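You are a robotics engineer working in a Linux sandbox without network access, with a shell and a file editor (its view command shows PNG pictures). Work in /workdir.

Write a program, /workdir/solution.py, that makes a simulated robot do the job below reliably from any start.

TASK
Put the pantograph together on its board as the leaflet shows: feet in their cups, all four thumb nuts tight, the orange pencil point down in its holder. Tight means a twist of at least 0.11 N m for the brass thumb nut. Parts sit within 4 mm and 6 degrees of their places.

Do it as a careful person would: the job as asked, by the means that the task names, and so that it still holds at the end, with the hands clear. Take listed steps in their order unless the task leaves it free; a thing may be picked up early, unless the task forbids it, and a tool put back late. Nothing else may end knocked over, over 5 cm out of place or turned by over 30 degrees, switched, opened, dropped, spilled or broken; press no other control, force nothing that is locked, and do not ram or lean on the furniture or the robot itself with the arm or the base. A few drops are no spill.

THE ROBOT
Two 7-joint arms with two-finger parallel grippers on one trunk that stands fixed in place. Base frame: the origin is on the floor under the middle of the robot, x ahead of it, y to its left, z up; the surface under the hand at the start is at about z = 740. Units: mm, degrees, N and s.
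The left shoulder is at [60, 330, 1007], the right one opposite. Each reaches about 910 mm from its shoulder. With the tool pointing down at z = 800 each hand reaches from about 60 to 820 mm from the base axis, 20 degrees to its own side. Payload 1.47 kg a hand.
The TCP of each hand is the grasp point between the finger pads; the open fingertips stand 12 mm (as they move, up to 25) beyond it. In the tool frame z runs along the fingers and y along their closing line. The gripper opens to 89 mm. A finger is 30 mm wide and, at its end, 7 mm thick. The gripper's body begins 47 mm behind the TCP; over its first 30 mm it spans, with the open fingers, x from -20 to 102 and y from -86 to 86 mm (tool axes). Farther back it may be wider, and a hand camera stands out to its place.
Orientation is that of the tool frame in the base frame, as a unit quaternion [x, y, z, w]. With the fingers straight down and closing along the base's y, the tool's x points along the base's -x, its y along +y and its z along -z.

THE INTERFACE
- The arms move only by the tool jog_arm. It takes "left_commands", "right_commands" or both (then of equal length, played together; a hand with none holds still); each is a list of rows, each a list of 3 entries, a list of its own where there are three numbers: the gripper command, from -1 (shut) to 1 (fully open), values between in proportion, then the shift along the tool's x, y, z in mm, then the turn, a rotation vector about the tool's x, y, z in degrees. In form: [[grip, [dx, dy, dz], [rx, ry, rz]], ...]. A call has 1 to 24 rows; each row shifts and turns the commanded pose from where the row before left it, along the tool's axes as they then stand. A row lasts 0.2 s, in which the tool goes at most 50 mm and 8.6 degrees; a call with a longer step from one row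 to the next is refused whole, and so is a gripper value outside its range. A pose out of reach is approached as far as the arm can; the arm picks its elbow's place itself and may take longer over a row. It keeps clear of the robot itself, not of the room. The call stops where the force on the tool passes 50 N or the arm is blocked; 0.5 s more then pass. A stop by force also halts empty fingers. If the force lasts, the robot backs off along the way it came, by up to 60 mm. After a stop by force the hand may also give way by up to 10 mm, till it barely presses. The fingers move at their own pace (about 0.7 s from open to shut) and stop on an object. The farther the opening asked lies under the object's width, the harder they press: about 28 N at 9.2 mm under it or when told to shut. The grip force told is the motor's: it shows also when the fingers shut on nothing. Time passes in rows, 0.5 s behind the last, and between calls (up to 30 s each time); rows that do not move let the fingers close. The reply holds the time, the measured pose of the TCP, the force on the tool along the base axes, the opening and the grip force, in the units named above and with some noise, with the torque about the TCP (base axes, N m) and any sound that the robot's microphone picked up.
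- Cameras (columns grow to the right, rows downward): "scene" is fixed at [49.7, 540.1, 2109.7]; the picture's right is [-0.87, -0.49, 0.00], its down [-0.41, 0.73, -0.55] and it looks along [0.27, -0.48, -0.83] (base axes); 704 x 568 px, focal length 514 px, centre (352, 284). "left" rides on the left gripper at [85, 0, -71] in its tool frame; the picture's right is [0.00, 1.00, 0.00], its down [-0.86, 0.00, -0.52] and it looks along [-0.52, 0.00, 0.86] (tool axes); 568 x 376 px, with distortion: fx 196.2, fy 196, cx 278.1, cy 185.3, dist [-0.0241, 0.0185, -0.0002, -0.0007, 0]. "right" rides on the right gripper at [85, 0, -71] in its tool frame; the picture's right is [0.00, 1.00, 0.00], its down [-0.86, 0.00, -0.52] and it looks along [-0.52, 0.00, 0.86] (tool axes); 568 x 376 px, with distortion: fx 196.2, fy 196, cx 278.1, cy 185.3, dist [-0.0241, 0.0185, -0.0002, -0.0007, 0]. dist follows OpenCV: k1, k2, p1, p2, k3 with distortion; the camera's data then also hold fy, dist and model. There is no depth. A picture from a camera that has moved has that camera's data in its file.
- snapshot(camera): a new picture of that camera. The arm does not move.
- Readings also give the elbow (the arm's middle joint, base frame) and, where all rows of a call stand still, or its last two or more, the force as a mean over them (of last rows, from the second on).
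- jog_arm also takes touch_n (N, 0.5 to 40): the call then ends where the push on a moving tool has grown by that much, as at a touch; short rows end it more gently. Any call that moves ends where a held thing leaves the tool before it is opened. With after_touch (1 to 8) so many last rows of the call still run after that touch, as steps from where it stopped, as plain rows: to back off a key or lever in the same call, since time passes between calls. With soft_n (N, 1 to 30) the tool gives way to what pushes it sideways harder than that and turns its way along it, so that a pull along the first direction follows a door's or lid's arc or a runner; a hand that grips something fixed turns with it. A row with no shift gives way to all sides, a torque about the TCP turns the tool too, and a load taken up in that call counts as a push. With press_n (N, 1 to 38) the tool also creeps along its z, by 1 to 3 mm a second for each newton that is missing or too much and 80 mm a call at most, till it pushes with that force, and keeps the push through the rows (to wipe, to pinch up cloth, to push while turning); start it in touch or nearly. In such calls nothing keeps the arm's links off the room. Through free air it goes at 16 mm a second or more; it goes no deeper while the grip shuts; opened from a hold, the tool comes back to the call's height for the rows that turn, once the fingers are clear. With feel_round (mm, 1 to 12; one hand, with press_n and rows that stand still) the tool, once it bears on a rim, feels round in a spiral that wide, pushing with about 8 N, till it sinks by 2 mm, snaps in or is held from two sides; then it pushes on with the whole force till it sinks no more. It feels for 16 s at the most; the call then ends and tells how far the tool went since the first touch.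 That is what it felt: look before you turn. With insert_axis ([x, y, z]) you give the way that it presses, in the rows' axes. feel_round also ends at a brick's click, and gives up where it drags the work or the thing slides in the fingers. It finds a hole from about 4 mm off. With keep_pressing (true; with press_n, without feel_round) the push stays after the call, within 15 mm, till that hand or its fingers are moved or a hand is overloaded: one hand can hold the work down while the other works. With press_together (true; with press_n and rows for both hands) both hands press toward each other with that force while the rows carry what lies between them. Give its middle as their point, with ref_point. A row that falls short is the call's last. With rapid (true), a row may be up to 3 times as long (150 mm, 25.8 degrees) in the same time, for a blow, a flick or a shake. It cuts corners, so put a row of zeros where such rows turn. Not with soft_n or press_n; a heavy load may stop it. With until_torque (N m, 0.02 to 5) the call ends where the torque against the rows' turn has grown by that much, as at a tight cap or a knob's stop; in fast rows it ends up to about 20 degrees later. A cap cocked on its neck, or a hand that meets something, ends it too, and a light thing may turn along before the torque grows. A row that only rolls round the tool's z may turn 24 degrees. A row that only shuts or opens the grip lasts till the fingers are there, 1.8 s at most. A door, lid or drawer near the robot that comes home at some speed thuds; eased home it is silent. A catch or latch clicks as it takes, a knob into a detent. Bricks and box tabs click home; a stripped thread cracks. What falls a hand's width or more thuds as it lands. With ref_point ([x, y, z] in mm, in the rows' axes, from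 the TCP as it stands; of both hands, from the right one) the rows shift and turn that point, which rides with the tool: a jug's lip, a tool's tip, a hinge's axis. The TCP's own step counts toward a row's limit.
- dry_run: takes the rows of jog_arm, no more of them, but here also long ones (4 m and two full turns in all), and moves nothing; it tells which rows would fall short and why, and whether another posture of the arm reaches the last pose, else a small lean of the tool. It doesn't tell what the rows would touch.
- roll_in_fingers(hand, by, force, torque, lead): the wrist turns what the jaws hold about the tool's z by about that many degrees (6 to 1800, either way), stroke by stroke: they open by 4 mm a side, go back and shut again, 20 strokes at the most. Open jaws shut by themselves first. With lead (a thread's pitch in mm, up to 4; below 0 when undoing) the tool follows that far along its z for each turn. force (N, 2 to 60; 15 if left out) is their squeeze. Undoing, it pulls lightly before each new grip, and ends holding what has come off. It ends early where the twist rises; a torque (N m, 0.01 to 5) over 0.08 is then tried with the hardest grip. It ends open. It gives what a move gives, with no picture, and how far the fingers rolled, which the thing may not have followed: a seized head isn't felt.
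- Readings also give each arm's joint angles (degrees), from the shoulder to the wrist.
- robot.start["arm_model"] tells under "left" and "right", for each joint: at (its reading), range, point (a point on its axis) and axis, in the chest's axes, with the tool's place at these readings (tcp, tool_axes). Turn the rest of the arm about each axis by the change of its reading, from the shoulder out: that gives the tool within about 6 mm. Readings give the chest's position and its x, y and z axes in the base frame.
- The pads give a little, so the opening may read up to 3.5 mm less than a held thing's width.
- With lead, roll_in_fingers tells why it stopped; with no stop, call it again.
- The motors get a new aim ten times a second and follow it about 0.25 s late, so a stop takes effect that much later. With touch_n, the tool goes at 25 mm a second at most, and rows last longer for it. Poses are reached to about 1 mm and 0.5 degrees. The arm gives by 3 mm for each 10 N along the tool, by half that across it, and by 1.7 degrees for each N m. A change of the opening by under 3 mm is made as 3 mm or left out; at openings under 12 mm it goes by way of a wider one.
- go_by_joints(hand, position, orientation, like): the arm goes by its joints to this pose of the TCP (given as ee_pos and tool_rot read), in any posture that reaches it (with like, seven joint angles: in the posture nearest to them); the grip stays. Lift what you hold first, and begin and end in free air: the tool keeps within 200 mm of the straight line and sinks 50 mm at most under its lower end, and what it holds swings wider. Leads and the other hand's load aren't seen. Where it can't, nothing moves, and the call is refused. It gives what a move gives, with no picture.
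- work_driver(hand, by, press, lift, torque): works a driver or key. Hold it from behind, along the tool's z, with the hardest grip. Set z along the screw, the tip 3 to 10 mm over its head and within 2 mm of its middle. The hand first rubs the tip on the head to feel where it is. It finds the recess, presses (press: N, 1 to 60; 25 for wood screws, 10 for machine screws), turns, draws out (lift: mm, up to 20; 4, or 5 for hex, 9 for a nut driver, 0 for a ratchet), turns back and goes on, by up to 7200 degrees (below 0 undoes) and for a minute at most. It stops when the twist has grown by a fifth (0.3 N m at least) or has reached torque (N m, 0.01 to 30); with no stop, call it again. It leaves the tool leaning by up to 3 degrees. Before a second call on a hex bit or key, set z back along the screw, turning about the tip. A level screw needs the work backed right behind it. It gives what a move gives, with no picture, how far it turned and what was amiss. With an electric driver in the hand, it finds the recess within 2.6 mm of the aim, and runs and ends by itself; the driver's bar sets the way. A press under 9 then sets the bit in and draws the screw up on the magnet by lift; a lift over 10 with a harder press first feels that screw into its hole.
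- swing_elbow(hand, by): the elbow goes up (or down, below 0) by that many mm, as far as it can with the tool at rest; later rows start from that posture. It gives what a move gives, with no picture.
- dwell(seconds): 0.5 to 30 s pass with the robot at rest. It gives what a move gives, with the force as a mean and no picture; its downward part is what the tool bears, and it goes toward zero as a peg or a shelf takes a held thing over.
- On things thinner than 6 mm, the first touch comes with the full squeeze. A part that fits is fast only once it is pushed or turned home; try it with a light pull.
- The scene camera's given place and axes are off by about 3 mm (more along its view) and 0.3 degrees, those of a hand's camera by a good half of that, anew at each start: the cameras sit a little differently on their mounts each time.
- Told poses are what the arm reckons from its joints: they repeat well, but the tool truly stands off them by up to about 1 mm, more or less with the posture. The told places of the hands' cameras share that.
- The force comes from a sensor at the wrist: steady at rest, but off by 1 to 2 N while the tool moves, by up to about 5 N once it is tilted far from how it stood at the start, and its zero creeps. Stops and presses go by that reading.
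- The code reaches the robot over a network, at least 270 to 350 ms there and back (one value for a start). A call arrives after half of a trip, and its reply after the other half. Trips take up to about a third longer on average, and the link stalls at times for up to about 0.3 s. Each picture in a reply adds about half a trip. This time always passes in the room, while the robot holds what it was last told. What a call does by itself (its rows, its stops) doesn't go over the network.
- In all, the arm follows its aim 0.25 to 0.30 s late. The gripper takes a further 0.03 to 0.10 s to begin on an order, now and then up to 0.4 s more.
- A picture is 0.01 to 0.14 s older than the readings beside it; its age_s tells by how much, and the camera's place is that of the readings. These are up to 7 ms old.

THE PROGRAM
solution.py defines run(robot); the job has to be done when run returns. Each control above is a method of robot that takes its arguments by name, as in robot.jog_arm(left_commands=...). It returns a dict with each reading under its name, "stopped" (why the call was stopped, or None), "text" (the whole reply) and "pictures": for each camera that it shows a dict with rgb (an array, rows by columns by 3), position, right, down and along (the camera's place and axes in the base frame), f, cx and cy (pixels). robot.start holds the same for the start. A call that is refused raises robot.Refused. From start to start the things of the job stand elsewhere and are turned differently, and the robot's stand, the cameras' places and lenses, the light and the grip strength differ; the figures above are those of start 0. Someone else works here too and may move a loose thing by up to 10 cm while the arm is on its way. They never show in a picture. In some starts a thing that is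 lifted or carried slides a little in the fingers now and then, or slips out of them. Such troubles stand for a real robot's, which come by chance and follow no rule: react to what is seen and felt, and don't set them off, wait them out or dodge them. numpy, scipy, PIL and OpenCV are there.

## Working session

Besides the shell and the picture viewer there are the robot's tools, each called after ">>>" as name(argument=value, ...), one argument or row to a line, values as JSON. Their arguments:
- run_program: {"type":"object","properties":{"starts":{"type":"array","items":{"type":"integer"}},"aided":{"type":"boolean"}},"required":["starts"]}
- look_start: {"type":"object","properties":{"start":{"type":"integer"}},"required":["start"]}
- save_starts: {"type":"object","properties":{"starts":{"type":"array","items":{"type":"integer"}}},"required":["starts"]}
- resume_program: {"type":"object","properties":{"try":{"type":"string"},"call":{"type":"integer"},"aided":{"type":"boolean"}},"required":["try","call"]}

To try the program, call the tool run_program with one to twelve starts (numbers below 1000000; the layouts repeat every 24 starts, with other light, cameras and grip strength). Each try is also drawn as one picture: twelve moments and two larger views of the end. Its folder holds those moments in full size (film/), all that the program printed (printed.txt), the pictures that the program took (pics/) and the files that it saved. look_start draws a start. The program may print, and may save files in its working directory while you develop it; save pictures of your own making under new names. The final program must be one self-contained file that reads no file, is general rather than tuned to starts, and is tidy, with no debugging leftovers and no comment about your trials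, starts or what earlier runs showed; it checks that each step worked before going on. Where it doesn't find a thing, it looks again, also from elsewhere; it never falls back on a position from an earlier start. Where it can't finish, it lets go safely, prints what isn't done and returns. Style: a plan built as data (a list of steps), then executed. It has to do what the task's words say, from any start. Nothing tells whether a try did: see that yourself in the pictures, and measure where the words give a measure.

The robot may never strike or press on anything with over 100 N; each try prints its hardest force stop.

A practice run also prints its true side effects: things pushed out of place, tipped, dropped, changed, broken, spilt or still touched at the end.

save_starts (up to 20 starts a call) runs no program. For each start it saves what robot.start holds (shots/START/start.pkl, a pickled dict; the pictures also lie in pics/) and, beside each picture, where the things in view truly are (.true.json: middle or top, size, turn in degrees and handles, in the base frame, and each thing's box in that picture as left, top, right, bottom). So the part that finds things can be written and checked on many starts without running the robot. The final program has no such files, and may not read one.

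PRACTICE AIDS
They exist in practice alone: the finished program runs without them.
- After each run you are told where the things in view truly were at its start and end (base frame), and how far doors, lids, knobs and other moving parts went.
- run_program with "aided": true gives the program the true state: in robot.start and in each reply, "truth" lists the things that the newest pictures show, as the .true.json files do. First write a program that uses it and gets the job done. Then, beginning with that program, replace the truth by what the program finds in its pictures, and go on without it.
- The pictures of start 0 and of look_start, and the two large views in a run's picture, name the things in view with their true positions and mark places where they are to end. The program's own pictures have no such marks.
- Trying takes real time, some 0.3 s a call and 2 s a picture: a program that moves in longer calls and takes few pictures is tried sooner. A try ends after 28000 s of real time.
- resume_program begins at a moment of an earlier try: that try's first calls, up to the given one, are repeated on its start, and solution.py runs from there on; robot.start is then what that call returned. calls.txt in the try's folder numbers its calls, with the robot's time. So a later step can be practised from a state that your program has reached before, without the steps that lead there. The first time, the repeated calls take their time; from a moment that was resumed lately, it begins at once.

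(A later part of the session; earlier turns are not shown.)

```bash
cd /workdir && ls && wc -l src/*.py && cat src/10_base.py src/15_shapes.py
```

```text
__pycache__
build.sh
dbg.py
dev.py
ds.py
e1.py
e2.py
e3.py
e4.py
e5.py
e6.py
geo.py
mont.py
pics
runs
shots
solution.py
src
start0
t1.py
t10.py
t2.py
t3.py
t4.py
t5.py
t6.py
t7.py
t8.py
t9.py
truth.py
v
x1.py
x2.py
xlib.py
  155 src/10_base.py
  134 src/15_shapes.py
  223 src/20_view.py
  192 src/30_find.py
  188 src/35_plan.py
   99 src/40_arm.py
  222 src/50_bench.py
   71 src/60_bars.py
 1284 total
"""Assembles a pantograph on its board with two arms and their hand cameras."""
import copy
import functools
import itertools
import math

import cv2
import numpy as np
from scipy.spatial.transform import Rotation

UP = np.array([0.0, 0.0, 1.0])
TABLE = 740.0
SHOULDER = {"left": np.array([60.0, 330.0, 1007.0]), "right": np.array([60.0, -330.0, 1007.0])}
CAMERA_IN_TOOL = np.array([85.0, 0.0, -71.0])
CAMERA_TILT = 31.15
EASY_REACH = 622.0
FULL_REACH = 638.0


class Trouble(Exception):
    """A step did not work out."""


# ---------------------------------------------------------------- poses

def unit(v):
    v = np.asarray(v, float)
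    return v / np.linalg.norm(v, axis=-1, keepdims=True)


def wrap(angle):
    return (angle + 180.0) % 360.0 - 180.0


def bearing(v):
    return math.degrees(math.atan2(v[1], v[0]))


def heading(angle):
    return np.array([math.cos(math.radians(angle)), math.sin(math.radians(angle)), 0.0])


def turn(vector):
    return Rotation.from_rotvec(np.asarray(vector, float), degrees=True).as_matrix()


def turn_of(matrix):
    return Rotation.from_matrix(matrix).as_rotvec(degrees=True)


def attitude(azimuth, lean=0.0, roll=0.0):
    """Tool axes with the camera toward `azimuth` and the fingers leaning that way from straight down."""
    return Rotation.from_euler("ZYX", [azimuth, -lean, roll + 180.0], degrees=True).as_matrix()


def angles_of(matrix):
    azimuth, pitch, roll = Rotation.from_matrix(matrix).as_euler("ZYX", degrees=True)
    return np.array([azimuth, -pitch, wrap(roll - 180.0)])


class Pose:
    """A rigid placement, or an array of them; `a @ b` chains two and `a(points)` maps points."""

    def __init__(self, p=(0.0, 0.0, 0.0), R=None):
        self.p = np.array(p, float)
        self.R = np.eye(3) if R is None else np.array(R, float)

    def __call__(self, points):
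        return np.asarray(points, float) @ self.R.swapaxes(-1, -2) + (self.p if self.p.ndim == 1 else self.p[..., None, :])

    def __matmul__(self, other):
        return Pose((self.R @ other.p[..., None])[..., 0] + self.p, self.R @ other.R)

    def __getitem__(self, index):
        return Pose(self.p[index], self.R[index])

    def inverse(self):
        back = self.R.swapaxes(-1, -2)
        return Pose(-(back @ self.p[..., None])[..., 0], back)

    def shifted(self, shift):
        return Pose(self.p + shift, self.R)

    def raised(self, height):
        return self.shifted(UP * height)

    def turned(self, vector, about):
        Q = turn(vector)
        return Pose(about + Q @ (self.p - about), Q @ self.R)

    @property
    def yaw(self):
        return bearing(self.R[:, 0])

    @property
    def tilt(self):
        return math.degrees(math.acos(np.clip(self.R[2, 2], -1.0, 1.0)))


def stack(poses):
    return Pose([pose.p for pose in poses], [pose.R for pose in poses])


def spun(vector):
    return Pose(R=turn(vector))


def flat(x, y, z, yaw=0.0):
    return Pose((x, y, z), turn(UP * yaw))


def dot(a, b):
    return np.sum(a * b, -1)


def posture(side, tool):
    """Shoulder-to-wrist distance and the three wrist angles of tool poses, with the elbow up."""
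    axis = tool.R[..., 2]
    flange = tool.p - 247.0 * axis - SHOULDER[side]
    forearm = unit(flange)
    for _ in range(6):
        offset = unit(forearm - dot(forearm, axis)[..., None] * axis + 1e-6)
        wrist = flange - 76.0 * offset
        span = np.linalg.norm(wrist, axis=-1)
        corner = np.arccos(np.clip((351.2 ** 2 + span ** 2 - 297.7 ** 2) / (702.4 * span), -1.0, 1.0))
        slope = (np.arcsin(wrist[..., 2] / span) - corner - math.radians(12.75))[..., None]
        level = unit(wrist * [1.0, 1.0, 0.0])
        forearm = level * np.cos(slope) + UP * np.sin(slope)
    under = level * np.sin(slope) - UP * np.cos(slope)
    twist = np.degrees(np.arctan2(dot(axis, np.cross(forearm, under)), dot(axis, under)))
    bend = np.degrees(np.arccos(np.clip(dot(forearm, axis), -1.0, 1.0)))
    spin = np.degrees(np.arctan2(-dot(offset, tool.R[..., 1]), dot(offset, tool.R[..., 0])))
    return span, twist, bend, spin


def strain(side, tool):
    """0 for an easy tool pose, growing toward the arm's limits, infinite beyond them."""
    span, twist, bend, spin = posture(side, tool)
    possible = (260.0 < span) & (span < FULL_REACH) & (abs(twist) < 95.0) & (15.0 < bend) & (bend < 150.0) & (abs(spin) < 155.0)
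    excess = np.maximum(0.0, [(span - 600.0) / 15.0, (25.0 - bend) / 6.0, (abs(spin) - 110.0) / 30.0, (abs(twist) - 65.0) / 20.0])
    return np.where(possible, np.sum(excess ** 2, 0), np.inf)


def eased(side, tool, limit=EASY_REACH):
    """The pose, drawn in or set more upright as far as the arm needs to keep clear of its limits."""
    inward = unit((SHOULDER[side] - tool.p) * [1.0, 1.0, 0.0])
    for _ in range(100):
        span, twist, bend, _ = posture(side, tool)
        if bend < 15.0 or abs(twist) > 95.0:
            tool = Pose(tool.p, attitude(*(angles_of(tool.R) * [1.0, 0.95, 0.95])))
        elif span > limit:
            tool = tool.shifted(inward * 4.0)
        else:
            break
    return tool


# ---------------------------------------------------------------- shapes

def ring(radius, z, x=0.0, count=32):
    angle = np.arange(count) * 2 * np.pi / count
    return np.stack([x + radius * np.cos(angle), radius * np.sin(angle), np.full(count, float(z))], 1)


def lathe(*profile, x=0.0):
    return np.vstack([ring(radius, z, x) for radius, z in profile])


def box(xs, ys, zs):
    return np.array([[x, y, z] for x in xs for y in ys for z in zs], float)


def skin(spans, spacing):
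    """Points all over the faces of a box."""
    points = box(*(np.linspace(low, high, math.ceil((high - low) / spacing) + 1) for low, high in spans))
    return points[np.any(np.isclose(points, np.min(spans, 1)) | np.isclose(points, np.max(spans, 1)), 1)]


def slab(half):
    """A bar's body: 20 wide, 6 thick, with rounded corners and bevelled edges."""
    corner = ring(1.0, 0.0)
    middles = np.sign(corner + [1e-6, 1e-6, 0.0]) * [half - 8.5, 1.5, 0.0]
    return np.vstack([middles + corner * r + UP * z for r, z in ((7.7, -3), (8.5, -2.2), (8.5, 2.2), (7.7, 3))])


class Piece:
    """A convex piece of a thing, or a round hole in it, and the tone that sets it off in a picture."""

    def __init__(self, points, tone, hole=False):
        self.points, self.tone, self.hole = np.asarray(points, float), tone, hole
        self.low, self.high = self.points[:, 2].min(), self.points[:, 2].max()


def stud(x):
    return Piece(lathe((2.9, 3), (2.9, 20.2), (2.2, 21), x=x), "other")


def foot(x):
    return Piece(lathe((6.5, -3), (10, -13), (10, -16), (9, -17), x=x), "black")


def bore(x, radius=3.5, top=3.0):
    return Piece(ring(radius, top, x), "other", hole=True)


def cup(x, y, inner, outer):
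    at = np.array([x, y, 0.0])
    return [Piece(lathe((outer, 0), (outer, 3)) + at, "black"),
            Piece(lathe((inner, 3), (inner, 0)) + at, "white", hole=True)]


class Kind:
    """What a thing looks like: pieces to fit it by, and further ones that only take up room."""

    def __init__(self, name, fitted, others=(), half=0.0):
        self.name, self.fitted, self.half, self.tone = name, list(fitted), half, fitted[0].tone
        self.solids = [piece for piece in self.fitted + list(others) if not piece.hole]
        self.corners = np.vstack([piece.points for piece in self.solids])
        self.points = np.vstack([skin(np.stack([piece.points.min(0), piece.points.max(0)], 1), 12.0) for piece in self.solids])


PIVOT = np.array([-165.0, -62.0, 0.0])
RISING, FALLING = 110.0 * heading(48.0), 110.0 * heading(-48.0)
RED_JOINT, APEX = PIVOT + RISING, PIVOT + 2 * RISING
TRACER, BLUE_JOINT = RED_JOINT + FALLING, APEX + FALLING
BOARD_TOP, TRAY_TOP = TABLE + 12.0, TABLE + 9.0

RED = Kind("red bar", [Piece(slab(122), "red"), bore(-110), stud(0), stud(110), foot(0), foot(110)], half=122)
GREEN = Kind("green bar", [Piece(slab(67), "green"), stud(-55), stud(55), foot(55)],
             [Piece(lathe((4, -3), (4, -17), x=-55), "other")], 67)
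BLUE = Kind("blue bar", [Piece(slab(122), "blue"), bore(-110), bore(0), Piece(lathe((8, 3), (8, 17), x=110), "black"),
                         Piece(lathe((8, -3), (8, -23), x=110), "black")], half=122)
YELLOW = Kind("yellow bar", [Piece(slab(67), "yellow"), bore(-55), bore(55)], half=67)
NUT = Kind("thumb nut", [Piece(lathe((11.5, 6), (12, 5.5), (12, -5.5), (11.5, -6)), "brass"),
                         Piece(lathe((7, -6), (7, -10)), "brass"), bore(0, 3.3, 6), bore(0, 3.3, -10)])
PENCIL = Kind("pencil", [Piece(lathe((5, 105), (5, 16)), "orange")], [Piece(lathe((5, 16), (0.5, 0)), "other")])
SHEET = Kind("board's plate", [Piece(box((-190, 190), (-125, 125), (-12, 0)), "white")])
BOARD = Kind("board", cup(*TRACER[:2], 4.6, 8.2) + cup(*APEX[:2], 10.6, 14.2) + cup(*BLUE_JOINT[:2], 10.6, 14.2)
             + [Piece(lathe((12, 0), (12, 14)) + PIVOT, "black"), Piece(lathe((3, 14), (3, 28), (2, 29)) + PIVOT, "black")],
             [SHEET.fitted[0]])
PLANK = Piece(box((-140, 140), (-90, 90), (-9, 0)), "wood")
STAND_TRAY = Kind("side board", [PLANK], [Piece(box((-11, 11), (49, 71), (0, 42)), "wood")])
RACK_TRAY = Kind("side board", [PLANK],
                 [Piece(box((x - 5, x + 5), (y - 17, y + 17), (0, 21)), "wood") for x, y in ((-72, 60), (72, 60), (-38, 0), (38, 0))]
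                 + [Piece(lathe((3, 0), (3, 7)) + [x, -60, 0], "other") for x in (-90, -30, 30, 90)])


class Thing:
    """A thing of the job and where it was last seen."""

    def __init__(self, kind, pose=None):
        self.kind, self.pose = kind, pose


def finger_tip(opening):
    """How far the fingertips stand beyond the TCP at this opening."""
    return float(np.interp(opening, [0, 10, 24, 32, 50, 70, 89], [24.5, 25, 25.1, 24.7, 22.9, 19, 12.3]))


def finger_boxes(opening):
    """Pad, backing and knuckle of the finger on the tool's +y side, each as its x, y and z spans."""
    y, tip = opening / 2.0, finger_tip(opening)
    return [((-15, 15), (y, y + 7), (tip - 40, tip)),
            ((-10, 10), (y + 7, y + 14), (tip - 40, tip - 10)),
            ((-15, 15), (y, y + 18), (-47, tip - 38))]


def hand_boxes(opening):
    """The whole hand as boxes in the tool frame: first the six of the fingers, then the rest."""
    y, tip = opening / 2.0, finger_tip(opening)
    one_side = finger_boxes(opening) + [((-9, 9), (y, min(y + 51, 89)), (-90, tip - 54))]
    return [(xs, (sign * ys[0], sign * ys[1])[::sign], zs) for xs, ys, zs in one_side for sign in (1, -1)] + [
        ((-24, 24), (-53, 53), (-80, -45)), ((-38, 38), (-53, 53), (-150, -80)), ((-45, 45), (-45, 57), (-290, -150)),
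        ((-55, -20), (-18, 18), (-120, -78)), ((70, 113), (-22, 22), (-102, -62)), ((38, 88), (-10, 10), (-128, -88))]


@functools.lru_cache(None)
def hand_points(opening):
    """Points on the fingers, and points on the rest of the hand."""
    boxes = hand_boxes(opening)
    return np.vstack([skin(spans, 6.0) for spans in boxes[:6]]), np.vstack([skin(spans, 15.0) for spans in boxes[6:]])


def inside(points, boxes, margin):
    """For each set of points, whether any of them lies in one of the boxes."""
    hit = np.zeros(points.shape[:-2], bool)
    for spans in np.array(boxes, float):
        hit |= np.all((points > spans[:, 0] - margin) & (points < spans[:, 1] + margin), -1).any(-1)
    return hit
```

```bash
cd /workdir && cat src/20_view.py src/30_find.py
```

```text
# ---------------------------------------------------------------- pictures

def ramp(value, low, high):
    return np.clip((value - low) / (high - low), 0.0, 1.0).astype(np.float32)


def tone_map(rgb, tone):
    """For each pixel, how much it looks like that material, from 0 to 1."""
    r, g, b = np.moveaxis(cv2.GaussianBlur(rgb, (0, 0), 0.7), -1, 0)
    if tone == "red":
        return ramp((r - g - abs(g - b)) / (r + 15), 0.05, 0.55)
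    if tone == "green":
        return ramp((g - np.maximum(r, b)) / (g + 15), 0.05, 0.35)
    if tone == "blue":
        return ramp((b - np.maximum(r, g)) / (b + 15), 0.2, 0.42)
    if tone in ("brass", "yellow"):
        gold = ramp((g - b - 2 * np.maximum(0, g - 1.1 * r) - 2 * np.maximum(0, 0.55 * r - g)) / (g + 12), 0.28, 0.55)
        return gold if tone == "brass" else gold * ramp((g - b) / (r + 3), 0.55, 0.7)
    if tone == "orange":
        return ramp((r - g) / (r + 5), 0.35, 0.52) * ramp((g - b) / (r + 5), 0.08, 0.2)
    if tone == "wood":
        return ramp((r - b) / (r + 15), 0.08, 0.22)
    brightest = np.maximum(np.maximum(r, g), b)
    around = cv2.blur(cv2.dilate(brightest, np.ones((25, 25), np.uint8)), (25, 25))
    dark = 1.0 - ramp(brightest / (around + 1.0), 0.22, 0.55)
    if tone == "black":
        return dark
    colour = (brightest - np.minimum(np.minimum(r, g), b)) / (brightest + 15)
    return (1.0 - dark) * (1.0 - ramp(colour, 0.1, 0.2))


def within(hull, pixels):
    sides = np.roll(hull, -1, 0) - hull
    cross = sides[:, 0] * (pixels[:, 1:] - hull[:, 1]) - sides[:, 1] * (pixels[:, :1] - hull[:, 0])
    return np.all(cross >= 0, 1) | np.all(cross <= 0, 1)


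class View:
    """One picture of a hand camera, with the place it was taken from."""

    def __init__(self, picture, tool, opening, mount=Pose()):
        rgb = np.asarray(picture["rgb"], np.float32)
        grey = np.median(rgb[-18:-3, 230:330].reshape(-1, 3), 0) + 1.0
        self.rgb = rgb * (grey[1] / grey)
        axes = np.array([picture["right"], picture["down"], picture["along"]], float).T
        self.pose = Pose(picture["position"], Rotation.from_matrix(axes).as_matrix()) @ mount
        self.focal = np.array([picture["f"], picture.get("fy", picture["f"])], float)
        self.centre = np.array([picture["cx"], picture["cy"]], float)
        self.dist = np.array(picture.get("dist", np.zeros(5)), float)
        self.tool, self.tones = tool, {}
        self.free = np.zeros(rgb.shape[:2], np.float32)
        self.free[3:-3, 3:-3] = 1.0
        y, tip = opening / 2.0, finger_tip(opening)
        link = np.vstack([box((-15, 15), (y, y + 18), (tip - 42,)), box((-15, 15), (y, y + 58), (-52,))])
        for corners in [box(*spans) for spans in finger_boxes(opening)] + [link]:
            self.cover(tool(corners))
            self.cover(tool(corners * [1, -1, 1]))
        self.cover(tool(box((-20, 20), (-62, 62), (-44, -68))))

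    def normalised(self, points, pose=None):
        pose = pose or self.pose
        q = (np.asarray(points, float) - pose.p) @ pose.R
        return q[..., :2] / np.maximum(q[..., 2:], 1.0)

    def project(self, points, pose=None):
        n = self.normalised(points, pose)
        x, y = n[..., 0], n[..., 1]
        k1, k2, p1, p2, k3 = self.dist
        r2 = np.minimum(x * x + y * y, 3.6)
        gain = 1.0 + r2 * (k1 + r2 * (k2 + r2 * k3))
        near = np.clip(n, -2.0, 2.0)
        across = 2 * near[..., 0] * near[..., 1]
        u = x * gain + p1 * across + p2 * (r2 + 2 * near[..., 0] ** 2)
        v = y * gain + p2 * across + p1 * (r2 + 2 * near[..., 1] ** 2)
        return np.clip(np.stack([u, v], -1) * self.focal + self.centre, -9000.0, 9000.0)

    def sample(self, pixels, image):
        pixels = np.asarray(pixels, np.float32)
        return cv2.remap(image, pixels[..., 0], pixels[..., 1], cv2.INTER_LINEAR)

    def at(self, points, image):
        return self.sample(self.project(points)[None], image)[0]

    def tone(self, name):
        if name not in self.tones:
            self.tones[name] = tone_map(self.rgb, name)
        return self.tones[name]

    def paint(self, image, points, value, margin=0):
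        hull = cv2.convexHull(np.round(self.project(points)).astype(np.int32))
        cv2.fillConvexPoly(image, hull, value)
        if margin:
            cv2.polylines(image, [hull], True, value, 2 * margin)

    def cover(self, points, margin=3):
        """Leaves out the part of the picture that these points span."""
        self.paint(self.free, points, 0.0, margin)

    def without(self, things):
        """The picture with these things left out."""
        view = copy.copy(self)
        view.free = self.free.copy()
        for thing in things:
            for piece in thing.kind.solids:
                view.cover(thing.pose(piece.points), 2)
        return view

    def from_tool(self):
        """The picture as placed in the tool's frame."""
        view = copy.copy(self)
        view.pose = self.tool.inverse() @ self.pose
        return view

    def silhouette(self, points):
        """Points all round the outline of a convex piece."""
        order = cv2.convexHull(self.normalised(points).astype(np.float32) * 200, returnPoints=False)[:, 0]
        corners = points[np.append(order, order[0])]
        way = np.append(0.0, np.cumsum(np.linalg.norm(np.diff(self.project(corners), axis=0), axis=1)))
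        count = int(np.clip(way[-1] / 2.0, 16, 300))
        marks = np.arange(count) * way[-1] / count
        return np.stack([np.interp(marks, way, corners[:, k]) for k in range(3)], 1)

    def outlines(self, kind, pose):
        """For each piece, the visible points of its outline, their pixels and their outward directions."""
        eye = pose.inverse()(self.pose.p)
        hulls = [(other, cv2.convexHull(self.project(pose(other.points)).astype(np.float32))[:, 0]) for other in kind.solids]
        for piece in kind.fitted:
            if piece.hole:
                points = piece.points[:32]
                middle = points.mean(0)
                if np.sign(middle[2]) * unit(eye - middle)[2] < 0.4:
                    continue
                wall_seen = np.sum((points - middle) * (eye - points), 1) < 0
                points = pose(np.where(wall_seen[:, None], piece.points[-32:], points))
            else:
                points = self.silhouette(pose(piece.points))
            pixels = self.project(points)
            normals = unit(np.roll(pixels, -1, 0) - np.roll(pixels, 1, 0) + 1e-9)[:, ::-1] * [1.0, -1.0]
            normals *= np.sign(np.sum(normals * (pixels - pixels.mean(0))))
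            seen = self.sample(pixels[None], self.free)[0] > 0.99
            for other, hull in hulls if seen.sum() >= 4 else ():
                in_front = (eye[2] > piece.high <= other.low + 0.01) or (eye[2] < piece.low >= other.high - 0.01)
                if other is not piece and (in_front or other.tone == piece.tone and not piece.hole):
                    seen &= ~within(hull, pixels + 1.5 * normals)
            if seen.sum() >= 4:
                yield piece, points[seen], pixels[seen], normals[seen]

    def edges(self, piece, ground, pixels, normals, reach):
        """Where along the normals the picture shows a piece's edge, in pixels, and how clearly."""
        steps = np.arange(-reach - 3.0, reach + 3.01, 0.5)
        lines = pixels[:, None] + steps[None, :, None] * normals[:, None]
        colour = self.sample(lines, self.rgb)
        if piece.tone == "other":
            usual = self.sample(lines[:, -4:], self.tone(ground)) > 0.5
            usual = np.median(colour[:, -4:][usual] if usual.any() else colour[:, -1], 0)
            tone = ramp(np.linalg.norm(colour - usual, axis=-1) / (np.linalg.norm(usual) + 15), 0.12, 0.45)
        else:
            tone = self.sample(lines, self.tone(piece.tone))
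        fall = (tone[:, 3:-9] - tone[:, 9:-3]) * self.sample(lines, self.free)[:, 9:-3]
        best = np.argmax(fall * (1.0 - 0.3 * (steps[6:-6] / reach) ** 2), 1)
        rows = np.arange(len(best))
        mix = np.array([[1.0, 0.5, 0.2], [-1.0, 0.5, 0.2], [0.0, -1.0, 0.2]], np.float32)
        offset = steps[6:-6][best]
        for _ in range(2):
            across = offset[:, None] + np.arange(-2.5, 2.51, 0.5)
            window = self.sample(pixels[:, None] + across[..., None] * normals[:, None], self.rgb) @ mix
            outside = window[:, -2:].mean(1)
            contrast = window[:, :2].mean(1) - outside
            share = np.einsum("nsc,nc->ns", window - outside[:, None], contrast) / (np.sum(contrast ** 2, 1)[:, None] + 1.0)
            offset = offset + np.clip(0.5 * np.clip(share[:, 1:-1], 0.0, 1.0).sum(1) - 2.25, -0.8, 0.8)
        return pixels + normals * offset[:, None], np.clip(fall[rows, best], 0.0, 1.0)


def nudged(pose, change):
    return pose @ Pose(change[:3], turn(change[3:6]))


def fit(kind, pose, views, slack, reaches=(6, 4, 2, 1.5), mount=None):
    """Lays a model's outlines on the pictures; gives the pose and the share of them that is borne out.

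    `slack` is how far each of the six freedoms may be expected to be off, in the thing's own axes.
    With `mount`, the slack of the camera on its mount, that is fitted too and given as a third result.
    """
    slack = np.concatenate([slack, np.full(6, 1e-4) if mount is None else mount, [0.25]]).astype(float)
    free = np.flatnonzero(slack > 1e-3)
    change, support = np.zeros(13), 0.0
    cameras = [view.pose for view in views]
    for reach in reaches:
        now = nudged(pose, change)
        found = []
        for view, camera in zip(views, cameras):
            parts = [(now.inverse()(points), normals, *view.edges(piece, kind.tone, pixels, normals, reach),
                      np.full(len(points), float(not piece.hole and piece.tone != "other")))
                     for piece, points, pixels, normals in view.outlines(kind, now)]
            if parts:
                found.append((view, camera, *map(np.concatenate, zip(*parts))))
        if not found:
            break
        strength = np.concatenate([item[5] for item in found])
        weight = np.where(strength > 0.25, strength, 0.0)

        def misses(change):
            placed, seat = nudged(pose, change), nudged(Pose(), change[6:12])
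            return np.concatenate([np.sum((view.project(placed(points), camera @ seat) - goal) * normals, 1) + swells * change[12]
                                   for view, camera, points, normals, goal, _, swells in found])

        miss = misses(change)
        slope = np.stack([(misses(change + np.eye(13)[i] * 0.02) - miss) / 0.02 for i in free], 1)
        step = np.zeros(len(free))
        for scale in np.geomspace(reach, max(0.5, reach / 4.0), 5):
            trust = weight / (1.0 + ((miss + slope @ step) / scale) ** 2) ** 2
            prior = 1.0 / slack[free] ** 2
            step = -np.linalg.solve(slope.T * trust @ slope + np.diag(prior), slope.T * trust @ miss + prior * change[free])
        change[free] += step
        support = float(np.mean(np.minimum(1.0, 1.5 * weight) * np.exp(-(misses(change) / 1.2) ** 2)))
        support *= min(1.0, len(weight) / 24.0)
        for view, camera in zip(views, cameras):
            view.pose = nudged(camera, change[6:12])
    if mount is None:
        return nudged(pose, change), support
    return nudged(pose, change), support, nudged(Pose(), change[6:12])


# ---------------------------------------------------------------- finding things

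CELL = 3.0
FIELD = np.stack(np.meshgrid(np.arange(430.0, 1030.0, CELL), np.arange(-640.0, 680.0, CELL)), -1)
PATCH = np.stack(np.meshgrid(np.arange(-40.0, 41.0), np.arange(-40.0, 41.0), [0.0]), -1)[:, :, 0]


def disc(size):
    return cv2.getStructuringElement(cv2.MORPH_ELLIPSE, (size, size))


def seen_from_above(view, image, z):
    """A picture's values laid out on the level plane at that height, and where they are known."""
    pixels = view.project(np.dstack([FIELD, np.full(FIELD.shape[:2], z)]))
    free = view.sample(pixels, view.free)
    return view.sample(pixels, image) * free, free


def best_rectangles(evidence, length, width, rim, step):
    """For each yaw, the place where a rectangle of that size stands out most; best first."""
    half = int(math.hypot(length, width) / 2 / CELL + rim / CELL) + 1
    offsets = np.stack(np.meshgrid(*[np.arange(-half, half + 1) * CELL] * 2), -1)
    found = []
    for yaw in np.arange(0.0, 180.0, step):
        along, across = abs(offsets @ heading(yaw)[:2]), abs(offsets @ heading(yaw + 90)[:2])
        inside = (along < length / 2) & (across < width / 2)
        around = (along < length / 2 + rim) & (across < width / 2 + rim) & ~inside
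        kernel = (inside / inside.sum() - 0.7 * around / around.sum()).astype(np.float32)
        _, score, _, (col, row) = cv2.minMaxLoc(cv2.filter2D(evidence, -1, kernel, borderType=cv2.BORDER_CONSTANT))
        found.append((score, FIELD[row, col], yaw))
    return sorted(found, key=lambda item: -item[0])


def merged(views, tone, z):
    layers = [seen_from_above(view, view.tone(tone), z) for view in views]
    return sum(layer[0] for layer in layers) / np.maximum(sum(layer[1] for layer in layers), 0.5)


def likeness(views, points, tone):
    """How much the pictures show that tone at these points, where they show them."""
    free = np.array([view.at(points, view.free) for view in views])
    values = np.array([view.at(points, view.tone(tone)) for view in views])
    return float((free * values).sum() / (free.sum() + 0.2 * len(points)))


def find_board(views):
    white = merged(views, "white", BOARD_TOP)
    _, (x, y), yaw = best_rectangles(white, 380.0, 250.0, 12.0, 2.0)[0]
    tries = []
    for way in (yaw, yaw + 180.0):
        pose, _ = fit(SHEET, flat(x, y, BOARD_TOP, way), views, (9, 9, 0, 0, 0, 3), (8, 4, 2))
        tries.append(fit(BOARD, pose, views, (3, 3, 0, 0, 0, 1), (4, 2, 1.5)))
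    pose, support = max(tries, key=lambda item: item[1])
    return pose if support > 0.3 else None


def find_trays(views, board):
    """The wooden side boards left and right of the board."""
    wood = merged(views, "wood", TRAY_TOP) * (FIELD[..., 0] > 500.0)
    trays = []
    for kind, sign in ((STAND_TRAY, 1.0), (RACK_TRAY, -1.0)):
        _, (x, y), yaw = best_rectangles(wood * (sign * (FIELD[..., 1] - board.p[1]) > 0), 280.0, 180.0, 12.0, 2.0)[0]
        trays.append(Thing(kind, fit(kind, flat(x, y, TRAY_TOP, wrap(2 * yaw) / 2), views, (6, 6, 0, 0, 0, 2), (5, 3, 2))[0]))
    return trays


def find_backdrop(views, board):
    """Heights over the field: the table, a little less past its edges, and the leaflet leaning back behind the board."""
    local = abs(board.inverse()(np.dstack([FIELD, np.zeros(FIELD.shape[:2])])))
    outside = np.maximum(local[..., 0] - 190.0, local[..., 1] - 125.0)
    colour = np.dstack([sum(seen_from_above(view, view.rgb[..., k].copy(), TABLE)[0] for view in views) for k in range(3)])
    hue = colour / (colour.sum(-1, keepdims=True) + 1.0)
    usual = np.median(hue[(outside > 6.0) & (outside < 30.0)], 0)
    table = cv2.morphologyEx((np.linalg.norm(hue - usual, axis=-1) < 0.035).astype(np.uint8), cv2.MORPH_OPEN, disc(7))
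    cv2.fillConvexPoly(table, cv2.convexHull(cv2.findNonZero(table | (outside < 0.0))), 1)
    paper = (merged(views, "white", TABLE) > 0.5) & (outside > 15.0) & (FIELD[..., 0] > board.p[0] + 100.0)
    behind = np.cumsum(np.maximum.accumulate(cv2.morphologyEx(paper.astype(np.uint8), cv2.MORPH_OPEN, disc(5)), 1), 1) * CELL
    return (TABLE - 1.0 + table + np.minimum(3.0 * behind, 270.0)).astype(np.float32)


def on_ray(view, point, z):
    return view.pose.p + (point - view.pose.p) * (z - view.pose.p[2]) / (point[2] - view.pose.p[2])


def dark_parts_shown(kind, pose, views):
    """How dark the pictures are where a bar's feet or pencil holder would show beside its body."""
    total = count = 0.0
    for view in views:
        region = np.zeros_like(view.free)
        for piece in kind.solids:
            if piece.tone == "black":
                view.paint(region, pose(piece.points), 1.0)
        view.paint(region, pose(kind.fitted[0].points), 0.0, 1)
        region *= view.free
        total, count = total + (region * view.tone("black")).sum(), count + region.sum()
    return total / (count + 10.0)


def best_fit(kind, guesses, views, slack, bonus=lambda pose: 0.0):
    """The best of several guesses at a thing's pose, refined, and how well the pictures bear it out."""
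    tries = [(0.0, guess, 0.0) for guess in guesses]
    for keep, reaches in ((len(tries), (6, 4)), (4, (4, 3, 2, 1.5))):
        fits = [fit(kind, pose, views, slack, reaches) for _, pose, _ in tries[:keep]]
        tries = sorted(((support + bonus(pose), pose, support) for pose, support in fits), key=lambda item: -item[0])
    return tries[0][1:]


def showing(views, point, count):
    """The nearest few pictures that show a point."""
    views = [view for view in views if view.at([point], view.free)[0] > 0.5]
    return sorted(views, key=lambda view: np.linalg.norm(view.pose.p - point))[:count]


def find_rod(views, tone, half, width):
    """The pose, x along it, of a long thing of that tone that lies about level."""
    line = np.linspace(-half + 6, half - 6, 24)[:, None] * [1.0, 0.0, 0.0]
    sightings = [(0.15, None)]
    for view in views:
        evidence, _ = seen_from_above(view, view.tone(tone), 765.0)
        if evidence.sum() > width * half / 30.0:
            _, (x, y), yaw = best_rectangles(evidence, 2.0 * half, width, 12.0, 3.0)[0]
            for z in np.arange(TABLE + 4.0, TABLE + 48.0, 4.0):
                pose = Pose(on_ray(view, np.array([x, y, 765.0]), z), turn(UP * yaw))
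                sightings.append((likeness(views, pose(line), tone), pose))
    return max(sightings, key=lambda item: item[0])[1]


def find_bar(kind, views):
    pose = find_rod(views, kind.tone, kind.half, 18.0)
    if pose is None:
        return None
    views = showing(views, pose.p, 4)
    turns = [(0.0, 0.0)] if kind is YELLOW else [(way, roll) for way in (0, 180) for roll in (0, 100, -100, 180)]
    guesses = [pose @ Pose(R=turn(UP * way) @ turn([roll, 0, 0])) for way, roll in turns]
    pose, support = best_fit(kind, guesses, views, (8, 6, 6, 4, 5, 4),
                             lambda pose: 0.5 * dark_parts_shown(kind, pose, views) + 0.05 * pose.R[2, 2])
    return pose if support > 0.3 else None


def find_pencil(views):
    """The pencil's pose: its point, with z toward the blunt end."""
    standing = np.min([merged(views, "orange", z) for z in (808.0, 824.0, 840.0)], 0)
    _, score, _, (col, row) = cv2.minMaxLoc(cv2.GaussianBlur(standing, (0, 0), 1.0))
    if score > 0.15:
        guesses = [Pose((*FIELD[row, col], TRAY_TOP))]
    else:
        lying = find_rod(views, "orange", 46.0, 10.0)
        if lying is None:
            return None
        guesses = [lying @ Pose(R=turn([0, way, 0])) @ Pose(-60.0 * UP) for way in (90.0, -90.0)]
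    pose, support = best_fit(PENCIL, guesses, showing(views, guesses[0](80.0 * UP), 4), (4, 4, 2, 3, 3, 0))
    return pose if support > 0.3 else None


def nut_spots(views):
    """Places that look like a thumb nut, clearest first."""
    total = weight = 0.0
    for view in views:
        pixels = view.project(np.dstack([FIELD, np.full(FIELD.shape[:2], TABLE + 15.0)]))
        seen = view.sample(pixels, view.free) / (1.0 + np.sum((FIELD - view.pose.p[:2]) ** 2, -1) / 200.0 ** 2) ** 2
        total, weight = total + seen * view.sample(pixels, view.tone("brass")), weight + seen
    brass = (total / (weight + 0.05)).astype(np.float32)
    score = cv2.GaussianBlur(brass, (0, 0), 2.0) - 0.7 * cv2.GaussianBlur(brass, (0, 0), 7.0)
    spots = []
    while len(spots) < 8:
        _, best, _, (col, row) = cv2.minMaxLoc(score)
        if best < 0.15:
            break
        spots.append(np.array([*FIELD[row, col], TABLE + 15.0]))
        cv2.circle(score, (col, row), 6, 0.0, -1)
    return spots


def find_nut(views, spot):
    """The pose of the nut near a spot, from close pictures; z points away from its collar."""
    rays = []
    for view in views:
        region = np.zeros_like(view.free)
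        view.paint(region, spot + lathe((17, -10), (17, 10)), 1.0)
        weight = view.sample(view.project(spot + PATCH), view.tone("brass") * view.free * region)
        if weight.sum() > 60.0:
            way = unit(spot + np.tensordot(weight, PATCH, 2) / weight.sum() - view.pose.p)
            rays.append((np.eye(3) - np.outer(way, way), view.pose.p))
    if len(rays) < 2:
        return None
    middle = np.linalg.solve(sum(across for across, _ in rays) + 0.02 * np.eye(3),
                             sum(across @ eye for across, eye in rays) + 0.02 * spot)
    turns = [np.zeros(3), heading(0) * 180.0] + [heading(way) * tilt for tilt in (30, 60, 90, 130) for way in range(0, 360, 45)]
    pose, support = best_fit(NUT, [Pose(middle, turn(vector)) for vector in turns], views, (4, 4, 4, 12, 12, 0))
    return pose if support > 0.4 else None
```

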